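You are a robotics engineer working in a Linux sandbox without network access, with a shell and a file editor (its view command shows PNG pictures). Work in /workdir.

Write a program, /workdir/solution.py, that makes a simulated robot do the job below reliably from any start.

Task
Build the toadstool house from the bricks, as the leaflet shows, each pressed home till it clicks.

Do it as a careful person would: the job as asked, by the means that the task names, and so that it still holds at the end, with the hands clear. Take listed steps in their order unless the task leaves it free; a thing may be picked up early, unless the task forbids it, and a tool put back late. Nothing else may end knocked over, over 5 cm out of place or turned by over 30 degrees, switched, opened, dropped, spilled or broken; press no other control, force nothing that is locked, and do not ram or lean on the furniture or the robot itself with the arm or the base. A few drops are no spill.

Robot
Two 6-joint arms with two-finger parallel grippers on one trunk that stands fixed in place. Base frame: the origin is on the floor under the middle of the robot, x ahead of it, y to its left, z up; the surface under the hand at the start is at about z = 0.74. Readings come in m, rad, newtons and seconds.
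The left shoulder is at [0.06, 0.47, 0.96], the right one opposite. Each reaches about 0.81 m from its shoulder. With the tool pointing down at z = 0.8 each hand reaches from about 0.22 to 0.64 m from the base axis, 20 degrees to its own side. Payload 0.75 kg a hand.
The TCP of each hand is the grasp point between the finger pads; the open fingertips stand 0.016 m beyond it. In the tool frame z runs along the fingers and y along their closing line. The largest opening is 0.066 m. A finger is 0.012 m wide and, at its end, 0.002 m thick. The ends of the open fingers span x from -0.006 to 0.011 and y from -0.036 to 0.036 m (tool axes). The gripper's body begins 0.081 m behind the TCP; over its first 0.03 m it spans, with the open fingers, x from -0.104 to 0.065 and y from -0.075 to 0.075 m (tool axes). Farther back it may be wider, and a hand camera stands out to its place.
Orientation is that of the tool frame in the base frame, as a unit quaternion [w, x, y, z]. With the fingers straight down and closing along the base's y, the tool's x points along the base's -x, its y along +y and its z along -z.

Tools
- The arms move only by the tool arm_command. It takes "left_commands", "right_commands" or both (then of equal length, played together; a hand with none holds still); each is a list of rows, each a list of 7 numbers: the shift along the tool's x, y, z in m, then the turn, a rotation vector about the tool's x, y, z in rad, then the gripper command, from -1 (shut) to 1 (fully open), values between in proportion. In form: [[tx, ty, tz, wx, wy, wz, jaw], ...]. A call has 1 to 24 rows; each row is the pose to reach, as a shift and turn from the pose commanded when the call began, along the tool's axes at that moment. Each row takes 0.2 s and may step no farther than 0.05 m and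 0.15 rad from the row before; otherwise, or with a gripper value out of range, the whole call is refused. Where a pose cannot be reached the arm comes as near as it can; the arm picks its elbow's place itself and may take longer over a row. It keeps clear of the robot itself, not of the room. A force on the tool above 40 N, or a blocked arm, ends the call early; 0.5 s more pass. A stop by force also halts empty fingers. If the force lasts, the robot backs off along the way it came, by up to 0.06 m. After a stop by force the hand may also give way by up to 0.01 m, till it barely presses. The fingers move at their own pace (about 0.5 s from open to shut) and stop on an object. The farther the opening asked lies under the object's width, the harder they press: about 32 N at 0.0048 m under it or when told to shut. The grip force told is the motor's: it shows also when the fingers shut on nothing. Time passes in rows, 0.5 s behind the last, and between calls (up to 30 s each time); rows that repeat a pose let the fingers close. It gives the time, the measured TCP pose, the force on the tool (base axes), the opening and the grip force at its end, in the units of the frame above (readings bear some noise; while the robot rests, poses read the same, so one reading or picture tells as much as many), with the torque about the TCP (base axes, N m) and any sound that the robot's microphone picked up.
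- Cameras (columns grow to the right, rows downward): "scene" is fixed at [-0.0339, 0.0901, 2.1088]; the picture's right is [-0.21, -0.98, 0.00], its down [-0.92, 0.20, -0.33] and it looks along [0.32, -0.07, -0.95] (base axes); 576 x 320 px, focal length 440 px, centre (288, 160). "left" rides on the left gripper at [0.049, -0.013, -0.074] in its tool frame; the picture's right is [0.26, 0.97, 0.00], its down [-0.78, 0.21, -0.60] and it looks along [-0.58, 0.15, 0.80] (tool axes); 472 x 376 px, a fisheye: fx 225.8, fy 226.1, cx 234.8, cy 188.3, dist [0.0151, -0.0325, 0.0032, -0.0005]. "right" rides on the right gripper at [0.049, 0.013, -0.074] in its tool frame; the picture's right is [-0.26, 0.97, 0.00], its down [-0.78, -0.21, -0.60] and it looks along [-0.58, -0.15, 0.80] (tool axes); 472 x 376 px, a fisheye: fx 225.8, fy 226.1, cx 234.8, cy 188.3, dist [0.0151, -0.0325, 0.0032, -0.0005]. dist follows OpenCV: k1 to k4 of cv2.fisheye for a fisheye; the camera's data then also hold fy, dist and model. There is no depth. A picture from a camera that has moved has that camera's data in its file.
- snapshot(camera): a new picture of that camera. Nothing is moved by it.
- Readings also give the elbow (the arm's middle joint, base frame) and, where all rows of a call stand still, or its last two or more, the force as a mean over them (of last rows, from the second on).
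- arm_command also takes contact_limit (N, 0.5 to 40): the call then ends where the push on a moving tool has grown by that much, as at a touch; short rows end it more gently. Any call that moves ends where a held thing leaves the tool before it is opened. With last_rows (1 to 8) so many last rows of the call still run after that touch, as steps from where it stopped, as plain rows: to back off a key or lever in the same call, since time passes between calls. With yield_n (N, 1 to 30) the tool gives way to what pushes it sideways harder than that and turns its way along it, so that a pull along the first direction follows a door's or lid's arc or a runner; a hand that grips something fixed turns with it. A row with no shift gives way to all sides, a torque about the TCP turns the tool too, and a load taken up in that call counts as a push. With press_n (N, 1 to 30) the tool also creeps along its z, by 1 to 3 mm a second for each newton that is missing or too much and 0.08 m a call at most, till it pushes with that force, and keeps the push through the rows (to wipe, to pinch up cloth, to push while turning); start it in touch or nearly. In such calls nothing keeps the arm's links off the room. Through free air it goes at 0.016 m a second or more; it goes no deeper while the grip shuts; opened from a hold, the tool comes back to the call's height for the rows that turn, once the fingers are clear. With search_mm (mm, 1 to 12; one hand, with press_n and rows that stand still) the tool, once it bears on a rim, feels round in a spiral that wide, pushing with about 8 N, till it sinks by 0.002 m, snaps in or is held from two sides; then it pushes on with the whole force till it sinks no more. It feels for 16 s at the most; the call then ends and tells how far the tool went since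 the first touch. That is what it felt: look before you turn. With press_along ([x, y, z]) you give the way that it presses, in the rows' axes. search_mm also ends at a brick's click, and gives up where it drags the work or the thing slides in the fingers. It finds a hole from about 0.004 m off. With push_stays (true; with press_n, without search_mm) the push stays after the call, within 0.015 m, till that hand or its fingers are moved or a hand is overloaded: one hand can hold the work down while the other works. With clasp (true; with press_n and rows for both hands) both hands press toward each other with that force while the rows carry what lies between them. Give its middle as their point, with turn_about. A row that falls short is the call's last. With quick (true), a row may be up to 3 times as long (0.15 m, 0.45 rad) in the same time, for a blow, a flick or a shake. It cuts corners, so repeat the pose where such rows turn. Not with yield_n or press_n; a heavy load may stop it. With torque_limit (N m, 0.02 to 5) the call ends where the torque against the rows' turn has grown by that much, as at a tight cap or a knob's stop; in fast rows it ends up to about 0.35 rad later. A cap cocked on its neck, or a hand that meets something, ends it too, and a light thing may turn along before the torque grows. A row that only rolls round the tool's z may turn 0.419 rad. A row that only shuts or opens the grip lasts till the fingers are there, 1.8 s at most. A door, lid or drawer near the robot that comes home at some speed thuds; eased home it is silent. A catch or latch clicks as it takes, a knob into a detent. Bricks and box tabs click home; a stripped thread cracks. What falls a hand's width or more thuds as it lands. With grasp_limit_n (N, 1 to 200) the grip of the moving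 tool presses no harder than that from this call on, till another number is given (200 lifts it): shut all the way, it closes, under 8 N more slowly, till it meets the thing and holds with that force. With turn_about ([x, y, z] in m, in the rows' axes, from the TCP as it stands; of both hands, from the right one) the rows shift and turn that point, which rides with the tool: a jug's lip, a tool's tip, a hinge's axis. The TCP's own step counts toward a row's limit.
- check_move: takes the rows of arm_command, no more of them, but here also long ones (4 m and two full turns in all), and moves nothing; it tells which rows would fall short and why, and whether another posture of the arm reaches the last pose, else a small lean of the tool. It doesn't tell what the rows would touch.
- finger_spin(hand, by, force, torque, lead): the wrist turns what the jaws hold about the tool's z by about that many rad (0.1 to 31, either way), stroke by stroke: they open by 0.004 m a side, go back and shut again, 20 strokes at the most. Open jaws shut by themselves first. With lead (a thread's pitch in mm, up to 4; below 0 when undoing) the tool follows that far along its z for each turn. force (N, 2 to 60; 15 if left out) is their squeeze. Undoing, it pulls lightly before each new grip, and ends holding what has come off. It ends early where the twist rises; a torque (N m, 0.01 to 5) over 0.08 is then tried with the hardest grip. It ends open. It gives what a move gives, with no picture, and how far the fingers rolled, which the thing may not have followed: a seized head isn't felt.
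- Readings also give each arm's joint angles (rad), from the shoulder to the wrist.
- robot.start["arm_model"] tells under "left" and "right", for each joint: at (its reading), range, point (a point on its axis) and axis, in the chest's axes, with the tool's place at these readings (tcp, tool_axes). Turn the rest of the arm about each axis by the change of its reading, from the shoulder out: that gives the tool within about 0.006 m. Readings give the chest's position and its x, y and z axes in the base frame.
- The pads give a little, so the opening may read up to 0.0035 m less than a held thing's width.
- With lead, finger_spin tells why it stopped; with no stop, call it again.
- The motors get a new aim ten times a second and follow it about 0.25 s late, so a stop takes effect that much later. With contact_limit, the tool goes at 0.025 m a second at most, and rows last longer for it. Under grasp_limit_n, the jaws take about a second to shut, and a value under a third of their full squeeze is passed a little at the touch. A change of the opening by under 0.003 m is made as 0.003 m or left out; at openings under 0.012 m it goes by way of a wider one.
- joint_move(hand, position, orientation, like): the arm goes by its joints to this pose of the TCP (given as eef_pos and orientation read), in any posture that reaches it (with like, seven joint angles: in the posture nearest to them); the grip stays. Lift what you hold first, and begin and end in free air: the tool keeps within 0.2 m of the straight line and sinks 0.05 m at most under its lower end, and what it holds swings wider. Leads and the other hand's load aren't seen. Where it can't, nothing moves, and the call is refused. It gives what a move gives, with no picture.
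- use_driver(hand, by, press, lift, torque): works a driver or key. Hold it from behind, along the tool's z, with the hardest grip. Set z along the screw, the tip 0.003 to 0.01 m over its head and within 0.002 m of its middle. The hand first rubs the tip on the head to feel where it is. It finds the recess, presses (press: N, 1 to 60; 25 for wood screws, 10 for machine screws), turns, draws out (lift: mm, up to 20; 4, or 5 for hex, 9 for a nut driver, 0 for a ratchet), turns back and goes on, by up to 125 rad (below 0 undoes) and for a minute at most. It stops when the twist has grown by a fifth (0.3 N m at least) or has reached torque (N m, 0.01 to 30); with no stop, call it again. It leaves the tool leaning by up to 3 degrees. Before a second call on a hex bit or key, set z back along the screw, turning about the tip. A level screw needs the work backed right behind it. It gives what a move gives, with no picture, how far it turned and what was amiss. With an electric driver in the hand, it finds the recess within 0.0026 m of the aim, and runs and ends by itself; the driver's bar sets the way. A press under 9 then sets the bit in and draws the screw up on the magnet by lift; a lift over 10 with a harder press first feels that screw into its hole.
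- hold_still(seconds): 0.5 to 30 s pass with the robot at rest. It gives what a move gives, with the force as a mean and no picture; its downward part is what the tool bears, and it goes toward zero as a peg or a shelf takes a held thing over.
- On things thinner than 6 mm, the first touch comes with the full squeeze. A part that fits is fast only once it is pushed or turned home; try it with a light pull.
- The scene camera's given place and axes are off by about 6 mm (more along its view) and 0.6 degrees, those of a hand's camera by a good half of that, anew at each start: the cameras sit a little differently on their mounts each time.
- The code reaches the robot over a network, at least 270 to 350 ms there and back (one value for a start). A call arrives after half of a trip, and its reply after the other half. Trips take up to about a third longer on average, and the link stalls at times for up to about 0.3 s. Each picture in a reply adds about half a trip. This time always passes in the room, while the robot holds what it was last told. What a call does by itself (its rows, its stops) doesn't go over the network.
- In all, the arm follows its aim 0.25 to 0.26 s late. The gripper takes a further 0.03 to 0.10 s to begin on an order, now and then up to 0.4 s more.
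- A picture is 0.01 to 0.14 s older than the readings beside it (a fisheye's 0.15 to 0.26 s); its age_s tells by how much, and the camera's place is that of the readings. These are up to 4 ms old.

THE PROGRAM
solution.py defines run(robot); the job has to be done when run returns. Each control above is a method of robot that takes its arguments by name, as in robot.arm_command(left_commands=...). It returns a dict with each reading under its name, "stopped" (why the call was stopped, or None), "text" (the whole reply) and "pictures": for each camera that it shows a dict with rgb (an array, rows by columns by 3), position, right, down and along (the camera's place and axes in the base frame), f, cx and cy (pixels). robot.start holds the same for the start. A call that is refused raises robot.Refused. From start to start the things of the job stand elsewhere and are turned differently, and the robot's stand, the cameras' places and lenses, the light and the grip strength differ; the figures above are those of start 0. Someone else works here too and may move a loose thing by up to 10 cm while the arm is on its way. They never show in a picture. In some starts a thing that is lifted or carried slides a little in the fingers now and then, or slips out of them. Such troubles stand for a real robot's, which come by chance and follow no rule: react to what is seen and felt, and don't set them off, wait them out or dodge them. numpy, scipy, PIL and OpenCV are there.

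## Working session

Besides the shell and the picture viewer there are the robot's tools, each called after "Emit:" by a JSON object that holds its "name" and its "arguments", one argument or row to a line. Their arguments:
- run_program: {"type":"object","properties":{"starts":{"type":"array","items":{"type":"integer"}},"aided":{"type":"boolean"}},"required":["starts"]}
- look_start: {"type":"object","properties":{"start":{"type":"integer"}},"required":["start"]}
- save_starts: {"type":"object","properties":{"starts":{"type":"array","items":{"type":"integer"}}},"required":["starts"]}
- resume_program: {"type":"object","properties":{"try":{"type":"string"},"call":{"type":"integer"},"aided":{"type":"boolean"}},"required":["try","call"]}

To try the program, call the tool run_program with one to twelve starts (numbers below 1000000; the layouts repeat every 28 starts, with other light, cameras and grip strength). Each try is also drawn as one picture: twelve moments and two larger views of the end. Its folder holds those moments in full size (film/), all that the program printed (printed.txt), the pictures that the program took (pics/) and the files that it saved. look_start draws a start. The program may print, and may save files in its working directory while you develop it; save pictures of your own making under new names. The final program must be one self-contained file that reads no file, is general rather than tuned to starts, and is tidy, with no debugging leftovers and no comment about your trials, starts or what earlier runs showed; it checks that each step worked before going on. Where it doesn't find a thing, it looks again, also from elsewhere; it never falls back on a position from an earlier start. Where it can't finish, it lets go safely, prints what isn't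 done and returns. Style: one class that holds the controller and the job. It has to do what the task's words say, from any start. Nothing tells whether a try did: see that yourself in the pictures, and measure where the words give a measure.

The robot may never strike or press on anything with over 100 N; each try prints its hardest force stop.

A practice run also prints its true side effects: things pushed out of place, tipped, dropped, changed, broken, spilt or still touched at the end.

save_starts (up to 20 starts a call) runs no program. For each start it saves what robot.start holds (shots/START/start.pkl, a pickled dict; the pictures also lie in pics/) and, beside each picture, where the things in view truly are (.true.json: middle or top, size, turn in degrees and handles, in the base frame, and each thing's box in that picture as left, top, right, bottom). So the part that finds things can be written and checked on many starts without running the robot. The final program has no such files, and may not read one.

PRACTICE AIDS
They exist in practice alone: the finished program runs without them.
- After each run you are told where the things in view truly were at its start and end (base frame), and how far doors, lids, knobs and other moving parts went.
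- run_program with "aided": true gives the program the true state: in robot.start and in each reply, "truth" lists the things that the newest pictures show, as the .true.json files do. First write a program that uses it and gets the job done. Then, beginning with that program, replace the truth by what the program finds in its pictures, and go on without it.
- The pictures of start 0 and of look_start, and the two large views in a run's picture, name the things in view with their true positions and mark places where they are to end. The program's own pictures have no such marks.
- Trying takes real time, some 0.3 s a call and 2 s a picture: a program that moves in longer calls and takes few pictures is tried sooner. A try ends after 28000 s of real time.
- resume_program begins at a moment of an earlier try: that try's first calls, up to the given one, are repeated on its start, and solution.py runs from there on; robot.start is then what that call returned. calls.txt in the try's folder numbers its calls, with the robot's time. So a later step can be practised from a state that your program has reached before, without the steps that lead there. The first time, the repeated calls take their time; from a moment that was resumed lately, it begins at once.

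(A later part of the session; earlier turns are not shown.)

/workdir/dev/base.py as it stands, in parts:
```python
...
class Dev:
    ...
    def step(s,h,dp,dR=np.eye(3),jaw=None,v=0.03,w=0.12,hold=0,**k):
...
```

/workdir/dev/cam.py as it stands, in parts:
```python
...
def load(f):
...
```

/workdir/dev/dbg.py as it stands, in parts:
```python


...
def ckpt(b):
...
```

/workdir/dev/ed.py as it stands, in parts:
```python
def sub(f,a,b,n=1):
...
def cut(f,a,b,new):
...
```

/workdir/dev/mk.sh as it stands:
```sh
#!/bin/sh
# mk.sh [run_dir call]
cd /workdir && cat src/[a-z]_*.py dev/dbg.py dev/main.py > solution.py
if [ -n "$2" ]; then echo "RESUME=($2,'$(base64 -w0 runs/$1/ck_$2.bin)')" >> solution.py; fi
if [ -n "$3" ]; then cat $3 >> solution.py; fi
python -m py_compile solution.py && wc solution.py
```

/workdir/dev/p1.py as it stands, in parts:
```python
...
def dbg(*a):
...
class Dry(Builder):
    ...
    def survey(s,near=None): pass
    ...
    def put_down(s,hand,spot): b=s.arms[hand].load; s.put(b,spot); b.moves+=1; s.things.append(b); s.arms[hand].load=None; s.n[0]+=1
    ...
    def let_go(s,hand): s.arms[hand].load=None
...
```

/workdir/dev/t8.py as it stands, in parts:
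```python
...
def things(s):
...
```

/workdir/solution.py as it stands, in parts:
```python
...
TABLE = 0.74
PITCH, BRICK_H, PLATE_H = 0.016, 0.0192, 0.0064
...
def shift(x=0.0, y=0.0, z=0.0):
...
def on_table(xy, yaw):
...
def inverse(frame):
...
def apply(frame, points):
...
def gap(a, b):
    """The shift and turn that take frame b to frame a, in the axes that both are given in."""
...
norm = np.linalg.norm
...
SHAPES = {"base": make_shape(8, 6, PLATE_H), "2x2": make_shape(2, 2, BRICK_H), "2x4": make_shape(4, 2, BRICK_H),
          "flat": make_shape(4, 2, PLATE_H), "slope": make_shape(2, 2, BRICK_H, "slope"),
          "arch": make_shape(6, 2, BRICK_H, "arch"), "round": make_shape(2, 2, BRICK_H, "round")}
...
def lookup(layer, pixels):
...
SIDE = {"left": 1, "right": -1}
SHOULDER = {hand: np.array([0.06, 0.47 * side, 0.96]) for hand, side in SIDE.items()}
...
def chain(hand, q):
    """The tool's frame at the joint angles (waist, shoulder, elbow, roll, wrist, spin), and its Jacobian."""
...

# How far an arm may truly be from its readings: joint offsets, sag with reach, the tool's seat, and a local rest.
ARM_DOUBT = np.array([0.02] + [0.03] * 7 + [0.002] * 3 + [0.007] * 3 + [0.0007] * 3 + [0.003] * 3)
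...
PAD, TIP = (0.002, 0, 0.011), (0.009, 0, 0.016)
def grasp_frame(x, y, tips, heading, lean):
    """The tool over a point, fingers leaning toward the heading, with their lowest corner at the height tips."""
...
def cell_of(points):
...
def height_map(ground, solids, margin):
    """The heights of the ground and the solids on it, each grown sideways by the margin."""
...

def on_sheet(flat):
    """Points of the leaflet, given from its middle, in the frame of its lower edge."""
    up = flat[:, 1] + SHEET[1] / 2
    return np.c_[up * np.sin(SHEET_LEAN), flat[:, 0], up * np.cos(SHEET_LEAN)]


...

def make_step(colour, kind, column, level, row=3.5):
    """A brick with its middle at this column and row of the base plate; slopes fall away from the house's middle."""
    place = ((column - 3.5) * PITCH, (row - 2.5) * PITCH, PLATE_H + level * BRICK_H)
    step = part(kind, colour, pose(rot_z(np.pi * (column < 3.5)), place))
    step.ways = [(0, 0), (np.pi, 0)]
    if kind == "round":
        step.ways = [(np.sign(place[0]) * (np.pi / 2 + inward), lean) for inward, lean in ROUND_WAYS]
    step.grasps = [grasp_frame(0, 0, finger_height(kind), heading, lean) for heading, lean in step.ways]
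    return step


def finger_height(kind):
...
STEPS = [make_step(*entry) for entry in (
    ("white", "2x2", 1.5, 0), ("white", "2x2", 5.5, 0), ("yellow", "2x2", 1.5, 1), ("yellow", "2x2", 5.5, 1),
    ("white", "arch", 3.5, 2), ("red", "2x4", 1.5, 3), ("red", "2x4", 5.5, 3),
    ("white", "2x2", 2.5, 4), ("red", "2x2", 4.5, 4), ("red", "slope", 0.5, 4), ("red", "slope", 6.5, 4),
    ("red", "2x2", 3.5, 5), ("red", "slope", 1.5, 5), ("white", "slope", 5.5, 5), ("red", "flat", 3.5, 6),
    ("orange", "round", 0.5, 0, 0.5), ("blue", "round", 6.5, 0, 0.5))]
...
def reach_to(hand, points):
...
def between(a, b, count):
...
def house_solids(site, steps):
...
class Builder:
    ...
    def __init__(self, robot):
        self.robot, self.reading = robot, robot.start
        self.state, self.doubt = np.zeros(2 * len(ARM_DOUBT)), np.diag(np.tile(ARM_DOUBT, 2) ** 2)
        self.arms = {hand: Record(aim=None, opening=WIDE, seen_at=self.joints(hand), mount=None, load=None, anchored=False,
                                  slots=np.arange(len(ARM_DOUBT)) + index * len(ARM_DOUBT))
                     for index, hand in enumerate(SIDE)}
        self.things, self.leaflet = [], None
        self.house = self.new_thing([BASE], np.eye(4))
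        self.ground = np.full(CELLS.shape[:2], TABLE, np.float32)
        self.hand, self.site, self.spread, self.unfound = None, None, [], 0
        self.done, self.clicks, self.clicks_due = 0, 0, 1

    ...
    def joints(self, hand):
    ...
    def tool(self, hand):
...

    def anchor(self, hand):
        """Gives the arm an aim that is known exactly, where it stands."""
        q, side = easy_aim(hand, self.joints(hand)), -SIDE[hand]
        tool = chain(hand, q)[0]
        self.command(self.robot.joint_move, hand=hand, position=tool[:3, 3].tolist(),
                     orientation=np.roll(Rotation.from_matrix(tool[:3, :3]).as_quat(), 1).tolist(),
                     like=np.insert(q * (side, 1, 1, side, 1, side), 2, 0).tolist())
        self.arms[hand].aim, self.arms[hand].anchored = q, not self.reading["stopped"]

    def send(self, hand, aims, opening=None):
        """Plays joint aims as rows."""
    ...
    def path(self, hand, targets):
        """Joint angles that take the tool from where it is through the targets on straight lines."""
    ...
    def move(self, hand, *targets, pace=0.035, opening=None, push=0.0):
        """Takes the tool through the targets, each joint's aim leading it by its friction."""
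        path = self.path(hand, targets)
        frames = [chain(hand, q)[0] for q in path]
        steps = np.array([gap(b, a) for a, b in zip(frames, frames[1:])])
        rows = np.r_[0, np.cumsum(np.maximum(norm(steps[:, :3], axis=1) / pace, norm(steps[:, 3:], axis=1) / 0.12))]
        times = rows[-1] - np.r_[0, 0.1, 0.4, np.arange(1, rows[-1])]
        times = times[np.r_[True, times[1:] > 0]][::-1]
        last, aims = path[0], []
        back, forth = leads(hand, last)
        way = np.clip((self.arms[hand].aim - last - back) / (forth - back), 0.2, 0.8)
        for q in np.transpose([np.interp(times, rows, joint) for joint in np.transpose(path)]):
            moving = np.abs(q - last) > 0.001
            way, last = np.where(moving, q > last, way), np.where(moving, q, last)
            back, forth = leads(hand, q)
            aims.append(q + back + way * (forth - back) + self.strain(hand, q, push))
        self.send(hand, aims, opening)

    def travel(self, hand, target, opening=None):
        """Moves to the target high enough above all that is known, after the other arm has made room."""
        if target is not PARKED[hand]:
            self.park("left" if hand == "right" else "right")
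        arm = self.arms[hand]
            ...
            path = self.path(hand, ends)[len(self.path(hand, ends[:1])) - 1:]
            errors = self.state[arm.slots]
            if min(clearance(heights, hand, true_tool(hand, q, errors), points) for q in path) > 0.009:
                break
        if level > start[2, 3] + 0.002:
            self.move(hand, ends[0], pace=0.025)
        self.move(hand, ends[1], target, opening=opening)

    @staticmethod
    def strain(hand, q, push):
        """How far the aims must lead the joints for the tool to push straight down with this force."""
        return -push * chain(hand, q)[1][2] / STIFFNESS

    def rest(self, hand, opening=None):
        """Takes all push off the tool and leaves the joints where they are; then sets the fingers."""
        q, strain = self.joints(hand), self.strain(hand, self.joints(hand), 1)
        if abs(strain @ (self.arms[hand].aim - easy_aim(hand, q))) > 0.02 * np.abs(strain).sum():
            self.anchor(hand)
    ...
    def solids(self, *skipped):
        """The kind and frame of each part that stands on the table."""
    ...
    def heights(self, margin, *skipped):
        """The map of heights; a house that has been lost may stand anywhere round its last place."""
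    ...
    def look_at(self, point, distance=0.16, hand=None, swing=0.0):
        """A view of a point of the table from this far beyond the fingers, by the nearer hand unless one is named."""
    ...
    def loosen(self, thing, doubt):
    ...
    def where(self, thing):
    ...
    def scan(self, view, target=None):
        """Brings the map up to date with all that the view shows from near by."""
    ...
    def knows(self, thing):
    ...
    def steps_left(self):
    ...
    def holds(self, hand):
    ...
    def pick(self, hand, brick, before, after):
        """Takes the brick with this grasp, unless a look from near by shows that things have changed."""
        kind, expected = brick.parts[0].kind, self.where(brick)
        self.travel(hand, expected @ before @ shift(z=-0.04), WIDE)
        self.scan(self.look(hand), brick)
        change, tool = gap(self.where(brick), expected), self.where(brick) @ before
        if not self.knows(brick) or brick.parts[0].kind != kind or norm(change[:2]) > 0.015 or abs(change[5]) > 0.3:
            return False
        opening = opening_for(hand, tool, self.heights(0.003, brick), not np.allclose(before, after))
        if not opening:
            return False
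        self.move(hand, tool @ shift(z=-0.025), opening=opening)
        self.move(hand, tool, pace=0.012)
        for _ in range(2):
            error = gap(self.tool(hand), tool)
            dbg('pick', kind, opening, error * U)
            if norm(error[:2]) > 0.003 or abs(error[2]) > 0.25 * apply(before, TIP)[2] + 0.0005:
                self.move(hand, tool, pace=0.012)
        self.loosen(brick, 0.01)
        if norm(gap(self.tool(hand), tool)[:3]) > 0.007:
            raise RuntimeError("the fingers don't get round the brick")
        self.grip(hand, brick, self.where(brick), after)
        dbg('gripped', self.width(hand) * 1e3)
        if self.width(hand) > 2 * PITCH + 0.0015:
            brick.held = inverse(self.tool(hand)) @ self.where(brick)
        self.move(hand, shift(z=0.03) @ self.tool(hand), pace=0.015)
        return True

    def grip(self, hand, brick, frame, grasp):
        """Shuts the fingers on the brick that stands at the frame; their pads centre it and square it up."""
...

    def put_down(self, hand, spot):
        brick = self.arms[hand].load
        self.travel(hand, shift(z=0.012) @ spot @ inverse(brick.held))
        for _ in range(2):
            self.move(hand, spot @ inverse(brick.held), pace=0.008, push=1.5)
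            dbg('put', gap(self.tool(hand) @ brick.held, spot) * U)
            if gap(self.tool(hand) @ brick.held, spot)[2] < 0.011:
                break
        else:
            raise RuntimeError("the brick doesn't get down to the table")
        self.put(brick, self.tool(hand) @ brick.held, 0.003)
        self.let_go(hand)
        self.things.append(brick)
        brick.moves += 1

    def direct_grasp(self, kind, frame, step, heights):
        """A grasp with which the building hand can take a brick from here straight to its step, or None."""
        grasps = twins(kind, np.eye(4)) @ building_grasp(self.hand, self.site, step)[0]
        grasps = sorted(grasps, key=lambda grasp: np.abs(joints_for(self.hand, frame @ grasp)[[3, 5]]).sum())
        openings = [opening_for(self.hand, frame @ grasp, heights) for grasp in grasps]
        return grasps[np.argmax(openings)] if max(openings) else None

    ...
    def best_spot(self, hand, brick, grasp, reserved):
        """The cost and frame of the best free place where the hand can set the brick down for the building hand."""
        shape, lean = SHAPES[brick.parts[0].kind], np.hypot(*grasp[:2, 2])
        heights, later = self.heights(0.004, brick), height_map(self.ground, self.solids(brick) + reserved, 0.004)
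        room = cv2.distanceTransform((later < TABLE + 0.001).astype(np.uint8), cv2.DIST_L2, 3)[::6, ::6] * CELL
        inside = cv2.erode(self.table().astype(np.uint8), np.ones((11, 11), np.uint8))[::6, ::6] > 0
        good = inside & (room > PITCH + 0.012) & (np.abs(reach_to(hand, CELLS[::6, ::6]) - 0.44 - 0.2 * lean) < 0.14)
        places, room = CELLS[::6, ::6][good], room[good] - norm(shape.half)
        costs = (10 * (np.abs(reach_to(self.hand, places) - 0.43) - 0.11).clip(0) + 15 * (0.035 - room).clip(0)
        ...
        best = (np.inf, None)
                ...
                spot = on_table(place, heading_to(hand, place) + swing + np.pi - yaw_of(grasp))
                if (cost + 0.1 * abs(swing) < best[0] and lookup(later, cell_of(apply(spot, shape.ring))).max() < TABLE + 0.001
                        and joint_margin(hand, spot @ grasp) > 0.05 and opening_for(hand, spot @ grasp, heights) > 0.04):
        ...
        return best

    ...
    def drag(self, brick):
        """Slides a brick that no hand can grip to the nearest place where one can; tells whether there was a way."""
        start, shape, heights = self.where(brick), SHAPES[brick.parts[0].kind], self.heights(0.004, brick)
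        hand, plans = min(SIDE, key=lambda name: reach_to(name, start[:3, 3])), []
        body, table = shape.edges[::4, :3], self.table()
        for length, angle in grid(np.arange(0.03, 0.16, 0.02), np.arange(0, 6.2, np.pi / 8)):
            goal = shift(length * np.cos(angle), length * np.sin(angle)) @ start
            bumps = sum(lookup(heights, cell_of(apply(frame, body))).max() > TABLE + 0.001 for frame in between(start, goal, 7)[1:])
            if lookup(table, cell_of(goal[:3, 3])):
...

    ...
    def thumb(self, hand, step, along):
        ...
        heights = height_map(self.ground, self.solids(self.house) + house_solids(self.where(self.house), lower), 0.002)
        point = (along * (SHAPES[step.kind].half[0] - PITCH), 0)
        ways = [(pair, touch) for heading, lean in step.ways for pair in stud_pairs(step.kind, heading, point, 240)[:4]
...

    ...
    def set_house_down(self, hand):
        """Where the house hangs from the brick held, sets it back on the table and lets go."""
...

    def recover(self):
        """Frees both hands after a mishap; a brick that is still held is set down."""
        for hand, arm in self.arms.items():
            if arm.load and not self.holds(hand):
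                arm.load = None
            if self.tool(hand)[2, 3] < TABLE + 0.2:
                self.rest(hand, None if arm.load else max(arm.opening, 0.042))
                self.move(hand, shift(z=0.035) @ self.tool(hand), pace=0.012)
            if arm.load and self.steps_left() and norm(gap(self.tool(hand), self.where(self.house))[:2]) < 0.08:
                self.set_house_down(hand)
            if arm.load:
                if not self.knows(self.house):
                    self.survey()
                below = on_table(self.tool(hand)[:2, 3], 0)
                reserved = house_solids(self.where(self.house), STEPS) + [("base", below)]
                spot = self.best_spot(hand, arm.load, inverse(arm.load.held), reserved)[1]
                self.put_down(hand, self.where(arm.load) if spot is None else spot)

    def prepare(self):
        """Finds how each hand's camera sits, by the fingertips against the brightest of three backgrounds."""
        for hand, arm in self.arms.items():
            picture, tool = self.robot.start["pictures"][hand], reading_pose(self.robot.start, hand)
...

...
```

```bash
cd /workdir && export OMP_NUM_THREADS=1; cat dev/tries.py; python dev/tries.py all 031 | grep -E "^\S+ \S+ (6|7) " | cut -c1-170
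```

```text
import sys,re,glob,numpy as np
def nums(s): return [np.array(m.replace(',',' ').split(),float) for m in re.findall(r'\[([-\d\., e]+)\]',s)]
rows=[]
for f in sorted(sum((glob.glob(f'runs/{p}*/trace.txt') for p in sys.argv[2:]),[])):
    n=0;cur=None;thumb=False;step='';last=None;att=0
    for l in open(f):
        w=l.split()
        if len(w)<2: continue
        if w[1]=='STEP': step=' '.join(w[2:5]); n=0; att=0
        if w[1]=='FINAL': step='final'
        if w[1]=='held': n=0
        if w[1]=='THUMB': thumb=True
        if w[1]=='settle': n+=1; last=nums(l)
        if w[1]=='TRY':
            cur=dict(run=f.split('/')[1],call=int(w[0][:-1]),step=step,att=att,thumb=thumb,n=n,last=last,e=nums(l)[0]/10,F=[np.linalg.norm(nums(l)[1]).round().astype(int).item()],z=[round(float(nums(l)[0][2])/10,1)],click=None,stop=False); rows.append(cur); thumb=False; att+=1; n=0
        if w[1]=='press' and cur: cur['z'].append(round(float(nums(l)[0][2])/10,1)); cur['F'].append(int(round(np.linalg.norm(nums(l)[1]))))
        if w[1]=='**' and cur and int(w[0][:-1])-cur['call']<=len(cur['z'])+1:
            if 'click' in l and cur['click'] is None: cur['click']=int(w[0][:-1])-cur['call']
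            if 'stopped' in l: cur['stop']=True
np.set_printoptions(precision=1,suppress=True)
for r in rows:
    if r['step']!='final' and (sys.argv[1]=='all' or (sys.argv[1]=='bad' and (r['click'] is None or r['stop']))): print(r['run'][9:],r['call'],r['step'],'T' if r['thumb'] else r['att'],'n',r['n'],r['last'][0][:2],'->',r['e'][[0,1,3,4,5]],r['F'],r['z'],r['click'],'STOP'*r['stop'])
R=[r for r in rows if not r['thumb']]
d=np.array([np.hypot(*r['e'][:2]) for r in R]); ok=np.array([r['click'] is not None for r in R])
print([(b,int(m.sum()),int(ok[m].sum())) for a,b in zip([0,.3,.5,.7,.9,1.2,1.6],[.3,.5,.7,.9,1.2,1.6,9]) for m in [(d>=a)&(d<b)]])
print('first try ok',np.mean([r['click'] is not None for r in R if r['att']==0]).round(2),'settles',np.bincount([r['n'] for r in R]),'stops',sum(r['stop'] for r in R),'thumbs',sum(r['thumb'] and r['step']!='final' for r in rows),'thumb clicks',sum(r['thumb'] and r['click'] is not None for r in rows))
if sys.argv[1]=='force':
    for run in sorted({r['run'] for r in R}): print(run[9:],' '.join('%s:%s'%(r['step'].split()[0],('T' if r['thumb'] else '')+str(r['F'][min(r['click'],len(r['F'])-1)])+'/%d'%r['click']) for r in rows if r['run']==run and r['click'] is not None))
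if sys.argv[1]=='late':
    print(' | '.join('%s:%s %s'%(r['run'][9:],r['step'].split()[0],str(r['z'][:r['click']+1]).replace(', ',' ')) for r in R if r['click'] is not None and r['click']>=2 and r['z'][1]>1.2))
    print('first',np.percentile([r['z'][0] for r in R if r['click'] is not None],[0,5,25,50,75,95,100]),'at click',np.percentile([r['z'][min(r['click'],len(r['z'])-1)] for r in R if r['click'] is not None],[0,5,25,50,75,95,98,100]))
1 231 6 red 2x4 0 n 6 [-0.2  0.2] -> [-0.3  0.  -0.4 -0.3  0.1] [14, 15, 21] [4.3, 4.2, 4.1] None 
1 248 6 red 2x4 1 n 10 [ 0.1 -0.6] -> [ 0.  -0.5 -0.1 -0.4  0.2] [10, 16, 17] [3.1, 2.7, 0.1] 2 
1 284 7 red 2x4 0 n 3 [0.2 0.2] -> [-0.1 -0.3 -0.4  0.1 -0.1] [9, 16, 19, 27] [3.1, 2.3, -0.3, -2.1] 3 
10 295 6 red 2x4 0 n 3 [-0.   0.3] -> [ 0.8 -1.  -0.3 -0.3  0. ] [11, 16, 23] [4.1, 4.0, 3.8] None 
10 304 6 red 2x4 1 n 4 [ 0.2 -0.2] -> [ 0.  -0.4  0.7  0.3 -0.3] [13, 16, 20] [4.7, 3.9, 3.7] None 
10 319 6 red 2x4 2 n 8 [0.1 0.4] -> [-0.8  0.2 -0.5 -0.  -0.1] [14, 17, 18, 30] [3.3, 3.0, 2.9, -0.1] 3 
10 359 7 red 2x4 0 n 5 [-0.5  0. ] -> [-0.2  0.3  0.   0.2  0.3] [8, 14, 15, 24] [2.9, 2.6, -0.4, -0.6] 3 
15 338 6 red 2x4 0 n 3 [-0.1  0.1] -> [ 0.2  0.1  0.2 -0.1 -0.3] [9, 16, 17, 25, 28, 5] [3.7, 2.9, 0.5, 0.3, 0.2, 0.6] None 
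15 356 6 red 2x4 T n 3 [0.1 0.5] -> [-0.5  0.   0.1  0.2  0.1] [11, 16, 25, 28, 32, 31, 31, 41] [0.5, 0.1, 0.0, -0.0, -0.0, -0.0, -0.1, -0.2] None 
15 373 6 red 2x4 T n 2 [-0.3 -0.6] -> [0.5 0.3 0.2 0.  0.1] [10, 16, 25, 27, 37] [0.6, 0.6, 0.5, 0.4, 0.2] None 
15 387 6 red 2x4 T n 2 [ 0.8 -0. ] -> [-0.6  0.6  0.3  0.3 -0. ] [10, 16, 20] [0.6, 0.4, 0.2] 2 
15 422 7 red 2x4 0 n 3 [ 0.2 -0.2] -> [-0.1 -0.5 -0.2 -0.1 -0.1] [10, 15, 20, 21] [2.7, 2.3, 1.8, -0.9] 3 
16 345 6 red 2x4 0 n 4 [0.2 0.3] -> [ 0.1  0.2 -0.2  0.   0.1] [9, 15, 19] [3.2, 2.9, 0.2] 2 
16 384 7 red 2x4 0 n 7 [-0.1 -0.1] -> [-0.1  0.3  0.2  0.2  0.1] [11, 17, 18] [2.8, 1.6, -0.2] 2 
29 225 6 red 2x4 0 n 7 [-0.1 -0.2] -> [ 0.1  0.1  0.2 -0.1  0.3] [8, 15, 20] [2.7, 2.0, -0.6] 2 
29 262 7 red 2x4 0 n 2 [ 0.1 -0.2] -> [ 0.5  0.9  0.2 -0.1  0.3] [9, 15, 25] [4.5, 4.3, 4.1] None 
29 273 7 red 2x4 1 n 4 [-0.2 -0.4] -> [-0.2  0.3  0.   0.1  0.3] [11, 13, 17, 28] [3.4, 3.0, 0.1, -0.3] 3 
32 314 6 red 2x4 0 n 3 [-0.   0.1] -> [-0.1 -0.3 -0.4  0.2 -0.2] [8, 17, 19] [3.3, 2.9, 2.6] None 
32 328 6 red 2x4 T n 2 [ 0.2 -0.6] -> [ 0.8 -0.8 -0.3 -0.1  0. ] [7, 14, 20, 26, 37] [1.1, 0.9, 0.2, -0.7, -0.7] None 
32 342 6 red 2x4 T n 2 [-0.2  0.6] -> [-0.7 -0.5  0.   0.   0.1] [7, 19, 25, 26, 34] [0.2, 0.3, 0.2, 0.3, 0.3] None 
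32 356 6 red 2x4 T n 2 [0.1 0. ] -> [ 0.1  0.5  0.1 -0.1  0.1] [8, 16, 24] [0.5, 0.4, 0.2] 2 
32 378 7 red 2x4 0 n 4 [-0.  -0.4] -> [-0.3 -0.1  0.5  0.2 -0.1] [8, 16, 20] [3.1, 2.7, -0.1] 2 
35 284 6 red 2x4 0 n 4 [-0.   0.4] -> [-0.4 -0.7  0.  -0.1 -0.2] [15, 16, 20] [4.3, 4.3, 3.9] None 
35 290 6 red 2x4 1 n 1 [0.1 0.2] -> [-0.2 -0.5  0.7 -0.2 -0.2] [10, 19, 21, 27] [3.1, 2.3, -0.0, -0.3] 3 
35 325 7 red 2x4 0 n 3 [ 0.  -0.3] -> [-0.7 -0.   0.   0.2 -0.1] [16, 16, 19, 28] [2.7, 2.0, 0.3, -0.2] 3 
37 254 6 red 2x4 0 n 2 [0. 0.] -> [ 0.6 -0.6 -0.5 -0.1  0.1] [12, 21, 17, 12] [3.0, 1.3, -0.5, -0.6] 3 
37 295 7 red 2x4 0 n 5 [0.1 0.1] -> [ 0.2  0.4 -0.1  0.1  0. ] [9, 17, 14, 25, 5] [3.1, 2.7, 0.5, -0.6, -0.5] 5 
40 267 6 red 2x4 0 n 4 [ 0.1 -0.4] -> [ 0.3  0.  -0.1 -0.1 -0.5] [10, 16, 18] [3.3, 2.8, 2.8] None 
40 288 6 red 2x4 T n 3 [-0.6  0.3] -> [-0.3 -0.6 -0.1 -0.  -0.1] [8, 14, 19, 25, 33, 35] [1.7, 0.5, -0.8, -1.0, -1.1, -1.1] None 
40 304 6 red 2x4 T n 3 [-0.1  0.7] -> [-0.8  0.3 -0.1  0.1  0.4] [7, 18, 24, 26, 31, 34] [0.6, 0.3, 0.3, 0.2, 0.2, 0.1] None 
40 322 6 red 2x4 T n 5 [-0.   0.1] -> [-0.5  0.3  0.1  0.3  0.1] [9, 16, 20] [0.4, 0.3, 0.1] 2 
40 358 7 red 2x4 0 n 2 [ 0.4 -0.1] -> [-0.1 -0.   0.   0.1  0.1] [12, 16, 24] [2.4, 2.0, -0.7] 2 
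42 254 6 red 2x4 0 n 2 [ 0.1 -0.2] -> [ 0.   0.2  0.2 -0.  -0.3] [9, 13, 20] [3.0, 2.6, -0.3] 2 
42 294 7 red 2x4 0 n 2 [-0.3  0.2] -> [ 0.2  0.5  0.2 -0.1 -0.1] [9, 18, 21] [2.8, 1.4, -1.3] 2 
46 269 6 red 2x4 0 n 11 [ 0.7 -0. ] -> [ 0.5  0.7 -0.4 -0.3  0.3] [9, 15, 20] [3.7, 3.3, 0.6] 2 
46 304 7 red 2x4 0 n 2 [0.4 0.1] -> [-0.2  0.  -0.1  0.2  0.1] [11, 15, 20] [3.4, 3.0, 0.2] 2 
49 308 6 red 2x4 0 n 3 [ 0.2 -0.2] -> [0.1 0.6 0.1 0.2 0.3] [9, 15, 19] [3.5, 2.9, 0.1] 2 
49 342 7 red 2x4 0 n 2 [0.1 0. ] -> [0.1 0.1 0.3 0.  0.1] [7, 15, 16] [3.1, 2.5, -0.2] 2 
```

```bash
cd /workdir && export OMP_NUM_THREADS=1; cat > dev/pk.py <<'E'
import sys,re,glob,numpy as np
def nums(s): return [np.array(m.replace(',',' ').split(),float) for m in re.findall(r'\[([-\d\., e]+)\]',s)]
np.set_printoptions(precision=1,suppress=True)
first,last,held,put=[],[],[],[]
for f in sorted(glob.glob(f'/workdir/runs/{sys.argv[1]}_*/trace.txt')):
    cur=[];fresh=False
    for l in open(f):
        w=l.split()
        if len(w)<2: continue
        if w[1]=='pick': cur.append(nums(l)[0])
        if w[1]=='gripped' and cur: first.append(cur[0]); last.append(cur[-1]); cur=[]; fresh=True
        if w[1]=='held' and fresh: held.append(nums(l)[0]); fresh=False
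        if w[1]=='put': put.append(nums(l)[0])
P=[0,2,10,25,50,75,90,98,100]
for n,v in (('first',first),('last',last),('held',held),('put',put)):
    v=np.array(v); print(n,len(v),'z',np.percentile(v[:,2],P),'xy',np.percentile(np.hypot(v[:,0],v[:,1]),P))
E
python dev/pk.py 031; cat dev/ed.py; cat dev/lib.py; grep -n "leads\|easy_aim" src/* dev/*.py | cut -c1-160
```

```text
first 337 z [-6.4 -5.7 -2.7 -1.5 -0.6  0.1  0.6  1.4  2.5] xy [0.  0.1 0.3 0.5 0.9 1.6 2.1 3.4 4.2]
last 337 z [-6.3 -4.3 -1.8 -1.2 -0.5  0.1  0.7  1.7  4.6] xy [0.  0.1 0.3 0.5 0.8 1.3 1.8 2.5 2.9]
held 206 z [-3.7 -2.2 -1.2 -0.8 -0.4  0.2  0.6  4.3  6.1] xy [0.  0.1 0.1 0.2 0.4 0.6 0.8 1.3 1.5]
put 139 z [-2.2 -1.9 -0.9 -0.4  0.   0.7  1.3 22.9 23.8] xy [ 0.1  0.2  0.4  0.6  1.   1.5  2.1 11.1 12.2]
def sub(f,a,b,n=1):
    f='/workdir/src/'+{'a':'a_geometry','b':'b_shapes','c':'c_vision','d':'d_arm','e':'e_room','f':'f_find','g':'g_plan','k':'k_control','l':'l_job'}[f]+'.py'
    s=open(f).read(); assert s.count(a)>=1,(f,a); assert n==0 or s.count(a)==n,(f,a,s.count(a)); open(f,'w').write(s.replace(a,b))
def cut(f,a,b,new):
    f='/workdir/src/'+{'a':'a_geometry','b':'b_shapes','c':'c_vision','d':'d_arm','e':'e_room','f':'f_find','g':'g_plan','k':'k_control','l':'l_job'}[f]+'.py'
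    s=open(f).read(); assert s.count(a)==1,(f,a,s.count(a)); i=s.index(a); j=s.index(b,i+1) if b else len(s); open(f,'w').write(s[:i]+new+s[j:])
import os,glob,pickle,json,time,sys
open('/tmp/all_%d.py'%os.getpid(),'w').write(_s:=''.join(open(_f).read() for _f in sorted(glob.glob('/workdir/src/[a-z]_*.py')))); exec(compile(_s,'/tmp/all_%d.py'%os.getpid(),'exec'))
np.set_printoptions(precision=1,suppress=True,linewidth=200)
def overlay(view,items,z=2,box=None,text=''):
    im=cv2.resize(view.lens['rgb'][:,:,::-1],None,fx=z,fy=z,interpolation=cv2.INTER_CUBIC).copy()
    for it in items:
        parts,frame=it[:2]; others=it[2] if len(it)>2 else (); masked=it[3] if len(it)>3 else True
        e=visible_edges(view,parts,frame,others,masked)
        if len(e)==0: continue
        P,uv,n=across(view,frame,e); off,tr=edge_offsets(view,uv,n,e[:,6],1.5)
        for q,o,t in zip(uv,off,tr):
            q=((q+0.5)*z-0.5).round().astype(int); cv2.circle(im,tuple(map(int,q)),1 if z>2 else 0,(255,255,0) if abs(o)<0.8 and t>0.3 else (255,0,255),-1)
    if box is not None: im=im[max(0,int(box[1]))*z:int(box[3])*z,max(0,int(box[0]))*z:int(box[2])*z].copy()
    if text: cv2.putText(im,text,(2,12),0,0.42,(0,0,0),3); cv2.putText(im,text,(2,12),0,0.42,(0,255,255),1)
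    return im
def sheet(ims,f,cols=4):
    h=max(i.shape[0] for i in ims); w=max(i.shape[1] for i in ims); W=np.zeros((h*((len(ims)+cols-1)//cols),w*cols,3),np.uint8)
    for k,i in enumerate(ims): W[k//cols*h:k//cols*h+i.shape[0],k%cols*w:k%cols*w+i.shape[1]]=i
    cv2.imwrite(f,W)
def show(M): return str(M[:3,3]*1e3)+' '+str(np.degrees(turn_of(M)))
KIND={'base plate':'base','two-by-two brick':'2x2','two-by-four brick':'2x4','building plate':'flat','sloped':'slope','arch':'arch','round':'round','leaflet':'leaflet'}
def kind_of(t): return t['name'].split()[0],[v for k,v in KIND.items() if k in t['name']][0]
import zlib
from PIL import Image
def load_pic(path):
    d=json.load(open(path[:-4]+'.json')); d['rgb']=np.array(Image.open(path).convert('RGB')); return d
def load_ck(run,call): return Record(**pickle.loads(zlib.decompress(open(f'/workdir/runs/{run}/ck_{call}.bin','rb').read())))
def pics_of(run):
    snaps=[int(l.split()[0]) for l in open(f'/workdir/runs/{run}/calls.txt') if 'snapshot' in l]
    pics=[p for p in sorted(glob.glob(f'/workdir/runs/{run}/pics/*.png'),key=lambda p:int(p.split('/')[-1].split('_')[0])) if not p.split('/')[-1].startswith('000_')]
    return dict(zip(snaps,pics))
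def cks(run): return sorted(int(f.split('_')[-1][:-4]) for f in glob.glob(f'/workdir/runs/{run}/ck_*'))
src/d_arm.py:79:# The joints' stiffness in N m/rad, and how far a joint's aim leads it when it moves back or forth, in rad.
src/d_arm.py:83:def leads(hand, q):
src/d_arm.py:88:def easy_aim(hand, q):
src/d_arm.py:90:    return q + leads(hand, q).mean(0) * (1, 1, 1, 1, 0, 1)
src/k_control.py:53:        q, side = easy_aim(hand, self.joints(hand)), -SIDE[hand]
src/k_control.py:89:        away = gap(chain(hand, self.arms[hand].aim)[0], chain(hand, easy_aim(hand, self.joints(hand)))[0])
src/k_control.py:117:        back, forth = leads(hand, last)
src/k_control.py:122:            back, forth = leads(hand, q)
src/k_control.py:153:        if abs(strain @ (self.arms[hand].aim - easy_aim(hand, q))) > 0.02 * np.abs(strain).sum():
src/k_control.py:156:            self.send(hand, [easy_aim(hand, q)], opening)
src/k_control.py:176:            (back, forth), aim = leads(hand, q), easy_aim(hand, q)
src/k_control.py:188:        start = easy_aim(hand, q)
src/k_control.py:189:        start[1] = q[1] + leads(hand, q)[1, 1]
src/k_control.py:201:        end = easy_aim(hand, q)
src/k_control.py:202:        end[1] = q[1] + leads(hand, q)[1, 1]
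dev/ld.py:15:            ld=leads(h,B.q); reach=norm(B.p[:2]-SHOULDER[h][:2])
dev/sync.py:15:                d=(r.aim-easy_aim(h,r.q))*1e3; allr.append(d)
```

```bash
cd /workdir && export OMP_NUM_THREADS=1; python - <<'E'
import sys,re,glob,numpy as np
def nums(s): return [np.array(m.replace(',',' ').split(),float) for m in re.findall(r'\[([-\d\., e]+)\]',s)]
np.set_printoptions(precision=1,suppress=True)
for f in sorted(glob.glob('/workdir/runs/031_*/trace.txt')+glob.glob('/workdir/runs/027_*/trace.txt')):
    pk='';fresh=False
    for l in open(f):
        w=l.split()
        if len(w)<2: continue
        if w[1]=='pick': pk=l.strip()
        if w[1]=='gripped': fresh=True
        if w[1]=='held':
            v=nums(l)[0]
            if v[2]>2 or abs(v[0])>2 or abs(v[4])>3: print(f.split('/')[3],'first' if fresh else 'later',re.sub(' +',' ',pk),'=>',re.sub(' +',' ',l.strip())[:75])
            fresh=False
E
```

```text
027_start17 first 241| pick 2x4 0.048 [ 1.7 -0.3 -0. -0.1 -0.2 -0. ] => 245| held [-0.3 0.1 3.2 -0. 0. 0.2] match 0.82 0.82 0.81 tilted by [-0.1 -0
027_start19 first 261| pick 2x4 0.048 [ 0.5 -0. -0.5 -0.2 0. 0. ] => 266| held [-0.3 0.1 3.1 -0. 0. 0.1] match 0.71 0.72 0.77 tilted by [ 0.1 0.
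027_start19 first 385| pick slope 0.048 [ 0.5 -0.1 0.6 -0.1 -0.1 -0.2] => 390| held [-0.4 0.2 2.6 -0. -0. 0. ] match 0.73 0.76 0.77 tilted by [-0.1 -
027_start22 first 316| pick 2x2 0.048 [-0.1 0.1 0.4 0. 0.1 -0.2] => 321| held [ 0.3 0.1 2.6 0. 1.9 -0.2] match 0.57 0.56 0.69 tilted by [0. 0. 
027_start22 first 450| pick slope 0.048 [-0.1 1.2 -1.4 -0.1 0.2 0.2] => 456| held [-0.7 -0. 2.2 0. 0. -0.1] match 0.64 0.66 0.65 tilted by [ 0. 0. 
027_start27 first 508| pick round 0.048 [ 1.3 -1. 0.8 -0.3 -0.3 0.3] => 513| held [ 2.2 0.1 -0.8 -0. 0. -0. ] match 0.60 0.63 0.63 tilted by [-0.1 
031_start1 first 84| pick 2x2 0.048 [ 1.3 0.7 -1.7 0.3 -0.3 0.2] => 88| held [ 0.1 -0.1 4.3 0. 0. -0.1] match 0.75 0.76 0.75 tilted by [-0. -0.
031_start16 first 455| pick slope 0.048 [ 0.1 0.2 -0.8 0. -0.1 0. ] => 460| held [-0.3 -0. 3.4 0.5 -1.4 0.2] match 0.73 0.76 0.88 tilted by [0. 0.
031_start16 first 678| pick slope 0.048 [ 0.2 -0.4 -0.9 0. -0.2 -0.2] => 683| held [ 0.1 -0.1 4.2 0. -0. 0.2] match 0.62 0.62 0.68 tilted by [-0.2 0
031_start29 first 211| pick 2x4 0.048 [-1. 0. -0.5 0.1 -0. 0.1] => 216| held [ 0.1 -0.2 4.2 -0.3 1.5 -0. ] match 0.59 0.58 0.66 tilted by [0. 
031_start35 first 487| pick slope 0.048 [ 0.3 0.1 -1.5 0. -0.2 -0.1] => 493| held [ 0.6 0.3 2.6 0. -0. 0.2] match 0.78 0.78 0.83 tilted by [ 0.1 0.
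031_start40 first 405| pick 2x2 0.048 [-1.8 0.7 -1. 0.1 0.4 -0.1] => 411| held [ 0.6 0.1 3.1 0.2 2.1 -0.2] match 0.66 0.64 0.76 tilted by [0. 0.
031_start40 first 542| pick slope 0.048 [-0. -0.3 0.3 -0.3 -0.3 -0.1] => 547| held [ 0.8 0.1 4.4 0. -0. -0.1] match 0.58 0.58 0.64 tilted by [-0.3 -
031_start42 first 516| pick slope 0.048 [-0.2 0.1 -0.2 -0.2 -0.1 -0.1] => 521| held [-0.6 0.2 5.1 0. -0. -0.1] match 0.77 0.77 0.81 tilted by [ 0.1 0
031_start42 first 545| pick slope 0.048 [ 0.1 -0.3 -0.2 -0.1 -0.2 -0.1] => 551| held [-0.4 0.1 4.4 0. -1.3 0. ] match 0.67 0.67 0.74 tilted by [0. 0. 
031_start49 first 511| pick slope 0.048 [-0.6 0.6 0. -0.1 -0.1 -0.1] => 516| held [-0.7 0.2 6.1 -0.1 -1.9 0.1] match 0.23 0.56 0.81 tilted by [0. 0
```

```bash
cd /workdir && cat runs/0{14,15,16,17,27,31}_*/trace.txt | grep '\*\*' | sed 's/^[0-9]*| //; s/row [0-9]*/row N/; s/(left hand)\|(right hand)//; s/[0-9]* N/X N/' | cut -c1-110 | sort | uniq -c | sort -rn | head -20; cat runs/0{14,15,16,17,27,31}_*/trace.txt | grep MISHAP | sed 's/^[0-9]*| //; s/row [0-9]*/row N/' | cut -c1-70 | sort | uniq -c | sort -rn | head -30
```

```text
    805 ** arm_commandX None click
     26 ** arm_command stopped in rowX N : the force on the tool passed its limit at 40 N (the readings are from after
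     10 ** arm_commandX None pop
      9 ** arm_command stopped in rowX N : the force on the tool passed its limit at 41 N (the readings are from after
      4 ** arm_commandX None pop, pop
      3 ** joint_moveX None click
      2 ** arm_commandX None pop, click
      2 ** arm_command stopped in rowX N : the force on the tool passed its limit at 49 N (the readings are from after
      2 ** arm_command stopped in rowX N : the force on the tool passed its limit at 42 N (the readings are from after
      1 ** joint_moveX None pop, click
      1 ** joint_move stopped : the force on the tool passed its limit at X N (the readings are from after the stop); 
      1 ** arm_commandX None thud
      1 ** arm_commandX None click, pop, pop
      1 ** arm_command stopped in rowX N : the held thing left the tool; the commanded pose is now the measured one No
      1 ** arm_command stopped in rowX N : the force on the tool passed its limit at 55 N (the readings are from after
      1 ** arm_command stopped in rowX N : the force on the tool passed its limit at 54 N (the readings are from after
      1 ** arm_command stopped in rowX N : the force on the tool passed its limit at 52 N (the readings are from after
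      1 ** arm_command stopped in rowX N : the force on the tool passed its limit at 51 N (the readings are from after
      1 ** arm_command stopped in rowX N : the force on the tool passed its limit at 48 N (the readings are from after
      1 ** arm_command stopped in rowX N : the force on the tool passed its limit at 44 N (the readings are from after
     16 MISHAP the fingers shut on nothing 
     14 MISHAP the brick has shifted in the fingers 
     10 MISHAP the brick doesn't get down to the table 
      9 MISHAP the left arm was stopped: stopped in row N (left hand): the for
      8 MISHAP the base plate or the brick isn't found
      6 MISHAP the red slope can't be reached 
      6 MISHAP the red 2x2 isn't found 
      6 MISHAP the brick isn't seen in the fingers
      5 MISHAP the blue round can't be reached 
      4 MISHAP the base plate isn't found 
      3 MISHAP the house isn't where it was 
      3 MISHAP the brick isn't seen in the fingers 
      3 MISHAP the base plate can't be brought within reach
      2 MISHAP the house isn't where it was
      2 MISHAP the brick doesn't go onto its studs 
      1 MISHAP the right arm was stopped: stopped in row N (right hand): the f
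      1 MISHAP the left arm was stopped: stopped in row N (left hand): the hel
      1 MISHAP the fingers don't get round the brick 
      1 MISHAP the brick doesn't find its studs
      1 MISHAP the brick doesn't click home
```

```bash
cd /workdir && grep -l "thud\|held thing left" runs/0*/trace.txt; for f in $(grep -l "thud\|held thing left" runs/0{14,15,16,17,27,31}_*/trace.txt); do echo == $f; grep -v "fuse\|settle\|examine" $f | grep -B8 -A8 "thud\|held thing left" | sed 's/  */ /g' | cut -c1-140; done
```

```text
runs/016_start2/trace.txt
runs/017_start5/trace.txt
== runs/016_start2/trace.txt
572| press 25 [-13.4 -82.9 -29.4 -24.4 -14.4 28.7] [6.4, -6.7, 20.4]
574| held [ -4.2 -0.3 -1. 0.1 -12.5 -0.3] match 0.20 0.20 0.40 tilted by [0. 0. 0. 0. 0. 0.]
574| sunk [ -0.6 -26.4 0. 99.9 -12.5 22.1]
578| seat [-0. 0. 1.2 -0. -0. -0. ] match 0.19 col 0.97 n 128
586| THUMB blue round [-2.1 2.1 23.4] 2.36 0.0201
587| TRY 7 [ -1.2 -13.3 -15.2 -4.4 -0.2 1. ] [-1.7, 2.9, 4.3]
588| press 13 [ 9.8 -62.3 -54.6 -22.3 -15.2 16.9] [7.2, -5.4, 18.8]
589| thumbed False -5.3346169517879405
590| ** arm_command stopped in row 3 (left hand): the held thing left the tool; the commanded pose is now the measured one None
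590| MISHAP the left arm was stopped: stopped in row 3 (left hand): the held thing left the tool; the commanded pose is now the measured one
590| FINAL False None
597| THUMB red flat [ 5. 0. 10.6] 3.14 0.0135
598| TRY 7 [ 7.3 0.1 -7.5 -0.8 0.9 -0.6] [-4.2, 4.0, 4.9]
599| press 13 [ 8.5 2.6 -8.5 0. 0.9 -0.8] [2.9, -3.7, 18.8]
600| press 19 [ 7.9 0.6 -9.7 -0.2 1.3 -0. ] [0.2, -0.7, 21.2]
601| press 25 [ 9.5 -0.1 -10.3 1.5 0.5 -0.3] [11.4, -11.2, 33.0]
602| thumbed False -9.105642750917298e-05
609| THUMB red flat [-11. 0. 10.6] 3.14 0.0135
== runs/017_start5/trace.txt
10| mount [-1.1 0. -4.3 0. 0. -0. ]
10| STEP 1 white 2x2 10.6 clicks 0 
37| MAP [('rslope', [376, -364]), ('w2x2', [452, -330]), ('rslope', [451, -267]), ('warch', [447, -187]), ('w2x2', [332, -267]), ('y2x2', [3
39| SITE left [416.2 55.5 740. ] [ 0. 0. 41.2] [416.2 55.5 740. ] [ -0. -0. -138.8] 9.8 True
39| BRING red 2x4 [581.3 47.1] left 0.54 0.0 [288. 136.] 0.53
43| pick 2x4 0.048 [-0.5 0.5 -1.7 0.2 0.3 -0.1]
43| pick 2x4 0.048 [-0.5 0.5 -1.7 0.2 0.3 -0.1]
44| gripped 30.8
50| ** arm_command None thud
52| BRING white slope [557.1 128.2] left 0.2 0.0 [516. 184.] 0.2
56| pick slope 0.048 [ 2.8 5. 38.3 -0.8 -0.5 0.6]
57| pick slope 0.048 [ 3.2 3.8 40.7 -1. -0.6 0.5]
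59| MISHAP the fingers shut on nothing 
62| BRING white slope [557.4 128.3] left 0.2 0.0 [516. 184.] 0.2
66| pick slope 0.048 [ 3.1 5.2 38.5 -0.9 -0.5 0.5]
67| pick slope 0.048 [ 5.1 3.8 42.3 -1.2 -0.7 0.5]
69| MISHAP the fingers shut on nothing 
```

```bash
cd /workdir && export OMP_NUM_THREADS=1; cat > /tmp/e.py <<'E'
exec(open('/workdir/dev/ed.py').read())
cut('d',"# The joints' stiffness in N m/rad","# How far an arm may truly be",'''# The joints' stiffness in N m/rad, and how far a joint's aim has to lead it to move it back or forth, in rad.
STIFFNESS = np.array([43, 265, 360, 37, 37, 10])


def usual_leads(hand, q):
    reach = norm(chain(hand, q)[0][:2, 3] - SHOULDER[hand][:2])
    return np.array([[-2.6, -12 - 72 * reach, -12, -0.5, -6.5, -3.6], [2.3, 5 - 20 * reach, 3.5, 1.0, 1.8, 2.2]]) / 1000


''')
sub('k','''load=None, anchored=False,
                                  slots=''','''load=None, anchored=False,
                                  sags=([0.0] * 2, [0.0] * 2), slots=''')
sub('k','easy_aim(hand','self.easy_aim(hand',0)
sub('k',' leads(hand',' self.leads(hand',0)
sub('k','''    def anchor(self, hand):''','''    def leads(self, hand, q):
        """The joints' leads, with what this arm's shoulder has lately needed beyond the usual."""
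        leads = usual_leads(hand, q)
        leads[:, 1] += [np.median(sags[-15:]) for sags in self.arms[hand].sags]
        return leads

    def easy_aim(self, hand, q):
        """The aims under which the joints stay where they are."""
        return q + self.leads(hand, q).mean(0) * (1, 1, 1, 1, 0, 1)

    def anchor(self, hand):''')
sub('k','''        self.send(hand, aims, opening)

    def travel''','''        self.send(hand, aims, opening)
        q, sunk, arm = self.joints(hand), path[-1][1] - path[0][1], self.arms[hand]
        if len(targets) == 1 and abs(sunk) > 0.015 and not push and self.reading[hand + "_wrist_force"][2] < 8:
            arm.sags[int(sunk > 0)].append((arm.aim - q - usual_leads(hand, q))[int(sunk > 0), 1])

    def travel''')
cut('l','''        self.move(hand, tool, pace=0.012)
        for _ in range(2):''','''        self.grip(hand, brick, self.where(brick), after)''','''        self.loosen(brick, 0.01)
        if not self.arrive(hand, tool, 0.25 * apply(before, TIP)[2] + 0.0005):
            raise RuntimeError("the fingers don't get round the brick")
''')
sub('k','''    @staticmethod
    def strain(''','''    def arrive(self, hand, target, slack):
        """Takes the tool to the target's height within the slack, unless it is kept well off; tells whether it is near."""
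        aim = target
        for attempt in range(4):
            self.move(hand, aim, pace=0.012)
            error = gap(self.tool(hand), target)
            dbg('pick', error * U, [np.median(s[-15:]).round(4) for s in self.arms[hand].sags])
            if (norm(error[:2]) < 0.003 and abs(error[2]) < slack) or error[2] > 0.007:
                break
            aim = shift(z=-np.clip(error[2], -0.003, 0.002) * (attempt > 0)) @ aim
        return norm(error[:3]) < 0.007

    @staticmethod
    def strain(''')
cut('l','''    def put_down(self, hand, spot):''','''    def direct_grasp''','''    def put_down(self, hand, spot):
        brick = self.arms[hand].load
        if not is_free(self.heights(0), brick.parts[0].kind, spot):
            raise RuntimeError("the place for the brick isn't free")
        self.travel(hand, shift(z=0.012) @ spot @ inverse(brick.held))
        if gap(self.tool(hand) @ brick.held, spot)[2] < 0.02:
            self.move(hand, spot @ inverse(brick.held), pace=0.008, push=1.5)
        dbg('put', gap(self.tool(hand) @ brick.held, spot) * U)
        if gap(self.tool(hand) @ brick.held, spot)[2] > 0.011:
            raise RuntimeError("the brick doesn't get down to the table")
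        self.put(brick, self.tool(hand) @ brick.held, 0.003)
        self.things.append(brick)
        brick.moves += 1
        self.let_go(hand)

''')
sub('l','lookup(later, cell_of(apply(spot, shape.ring))).max() < TABLE + 0.001','is_free(later, brick.parts[0].kind, spot)')
sub('e','''def on_sheet(flat):''','''def is_free(heights, kind, frame):
    return lookup(heights, cell_of(apply(frame, SHAPES[kind].edges[::2, :3]))).max() < TABLE + 0.001


def on_sheet(flat):''')
sub('l','''            bumps = sum(lookup(heights, cell_of(apply(frame, body))).max() > TABLE + 0.001 for frame in between(start, goal, 7)[1:])''','''            bumps = sum(not is_free(heights, brick.parts[0].kind, frame) for frame in between(start, goal, 7)[1:])''')
sub('l','''        start, shape, heights = self.where(brick), SHAPES[brick.parts[0].kind], self.heights(0.004, brick)
        hand, plans = min(SIDE, key=lambda name: reach_to(name, start[:3, 3])), []
        body, table = shape.edges[::4, :3], self.table()
''','''        start, table, heights = self.where(brick), self.table(), self.heights(0.004, brick)
        hand, plans = min(SIDE, key=lambda name: reach_to(name, start[:3, 3])), []
''')
sub('l','''heights, later = self.heights(0.004, brick), height_map(self.ground, self.solids(brick) + reserved, 0.004)
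''','''heights, later = self.heights(0.004, brick), height_map(self.ground, self.solids(brick) + reserved, 0.004)
        kept_off = cv2.dilate(later, np.ones((5, 5), np.uint8))
''')
sub('l','is_free(later, brick.parts[0].kind, spot)','is_free(kept_off, brick.parts[0].kind, spot)')
sub('g','''    step.ways = [(0, 0), (np.pi, 0)]
''','''    step.ways, step.middle = [(0, 0), (np.pi, 0)], -overhang * PITCH / 2
''')
sub('g','grasp_frame(0, 0, finger_height(kind), heading, lean) for','grasp_frame(step.middle, 0, finger_height(kind), heading, lean) for')
cut('g','def make_step(','    place = ','''def make_step(colour, kind, column, level, row=3.5, overhang=0):
    """A brick about this column and row of the base plate, its x pointing outward; it is held over the studs it sits on."""
''')
sub('g','("red", "2x4", 1.5, 3), ("red", "2x4", 5.5, 3),','("red", "2x4", 1.5, 3, 3.5, 1), ("red", "2x4", 5.5, 3, 3.5, 1),')
sub('l','point = (along * (SHAPES[step.kind].half[0] - PITCH), 0)','point = (step.middle + along * (SHAPES[step.kind].half[0] - PITCH), 0)')
cut('l','    def recover(self):','    def prepare','''    def recover(self):
        """Frees both hands after a mishap and looks at where it was; a brick that is still held is set down."""
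        for hand, arm in self.arms.items():
            below, low = on_table(self.tool(hand)[:2, 3], 0), self.tool(hand)[2, 3] < TABLE + 0.2
            if arm.load and not self.holds(hand):
                arm.load = None
            if low:
                self.rest(hand, None if arm.load else max(arm.opening, 0.042))
                self.move(hand, shift(z=0.035) @ self.tool(hand), pace=0.012)
            if arm.load and self.steps_left() and norm(gap(below, self.where(self.house))[:2]) < 0.08:
                self.set_house_down(hand)
            if arm.load:
                if not self.knows(self.house):
                    self.survey()
                reserved = house_solids(self.where(self.house), STEPS) + [("base", below)]
                spot = self.best_spot(hand, arm.load, inverse(arm.load.held), reserved)[1]
                self.put_down(hand, self.where(arm.load) if spot is None else spot)
            if low and self.leaflet is not None:
                self.scan(self.look_at(below[:3, 3], hand=hand))

''')
E
python /tmp/e.py && dev/mk.sh && grep -n "self.self\|usual_self" solution.py; sed -n 1,200p dev/p1.py | head -60
```

```text
  1827  11834 100694 solution.py
exec(open('dev/lib.py').read())
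U=np.array([1e3]*3+[57.3]*3); ALL=pickle.load(open('dev/layouts.pkl','rb'))
def dbg(*a):
    if VERB: print(*a)
VERB=len(sys.argv)==2
class Dry(Builder):
    """Planner only: motions are teleports."""
    def survey(s,near=None): pass
    def missing(s): return []
    def scene(s): pass
    def pick(s,hand,brick,before,grasp): s.forget(brick); s.sk+=not np.allclose(before,grasp); brick.held=inverse(grasp); s.arms[hand].load=brick; return True
    def put_down(s,hand,spot): b=s.arms[hand].load; s.put(b,spot); b.moves+=1; s.things.append(b); s.arms[hand].load=None; s.n[0]+=1
    def slide(s,hand,thing,goal,way): s.n[1+(thing is s.house)]+=1; s.d+=(thing is s.house)*norm(gap(goal,s.where(thing))[:2]); s.put(thing,goal)
    def fit_on(s,hand,step): s.house.parts=s.house.parts+[step]; s.arms[hand].load=None
    def make_sure(s,hand,step): return True
    def let_go(s,hand): s.arms[hand].load=None
for st in map(int,sys.argv[1:]):
    start=pickle.load(open(f'shots/{st}/start.pkl','rb')); b=Dry(Record(start=start)); b.n=[0,0,0]; b.d=0; b.sk=0; t0=time.time()
    b.leaflet=find_leaflet(make_view(start['pictures']['scene'])); b.ground=ground_with(b.leaflet); T=list(ALL[st]); rng=np.random.default_rng(st)
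    for s_ in STEPS:
        if sum(t[:2]==(s_.colour,s_.kind) for t in T)<sum(alike(s_,x) for x in STEPS):
            while True:
                xy=np.array([t[2] for t in T]); p=xy[rng.integers(len(xy))]*0.5+xy[rng.integers(len(xy))]*0.5+rng.normal(0,0.02,2)
                if all(norm(p-t[2])>0.035+norm(SHAPES[t[1]].half) for t in T): break
            T.append((s_.colour,s_.kind,p,rng.uniform(0,6)))
    for c,k,xy,yaw in T:
        t=b.house if k=='base' else b.new_thing([part(k,c)],np.eye(4)); b.put(t,on_table(xy,yaw)); t.sure=True; b.things.append(t)
    b.spread+=[p for k,f in b.solids() for p in apply(f,SHAPES[k].corners)[:,:2]]
    try:
        for step in STEPS:
            dbg('STEP',step.colour,step.kind); b.add_brick(step); b.done+=1
        res='ok'
    except RuntimeError as e: res=str(e)
    print(st,res,b.hand,b.where(b.house)[:2,3]*1e3,'r %.2f'%reach_to(b.hand or 'left',b.where(b.house)[:3,3]),'relay/drag/slide',b.n,'skew',b.sk,'%.2f'%b.d,'t %.0f'%(time.time()-t0),flush=True)
```

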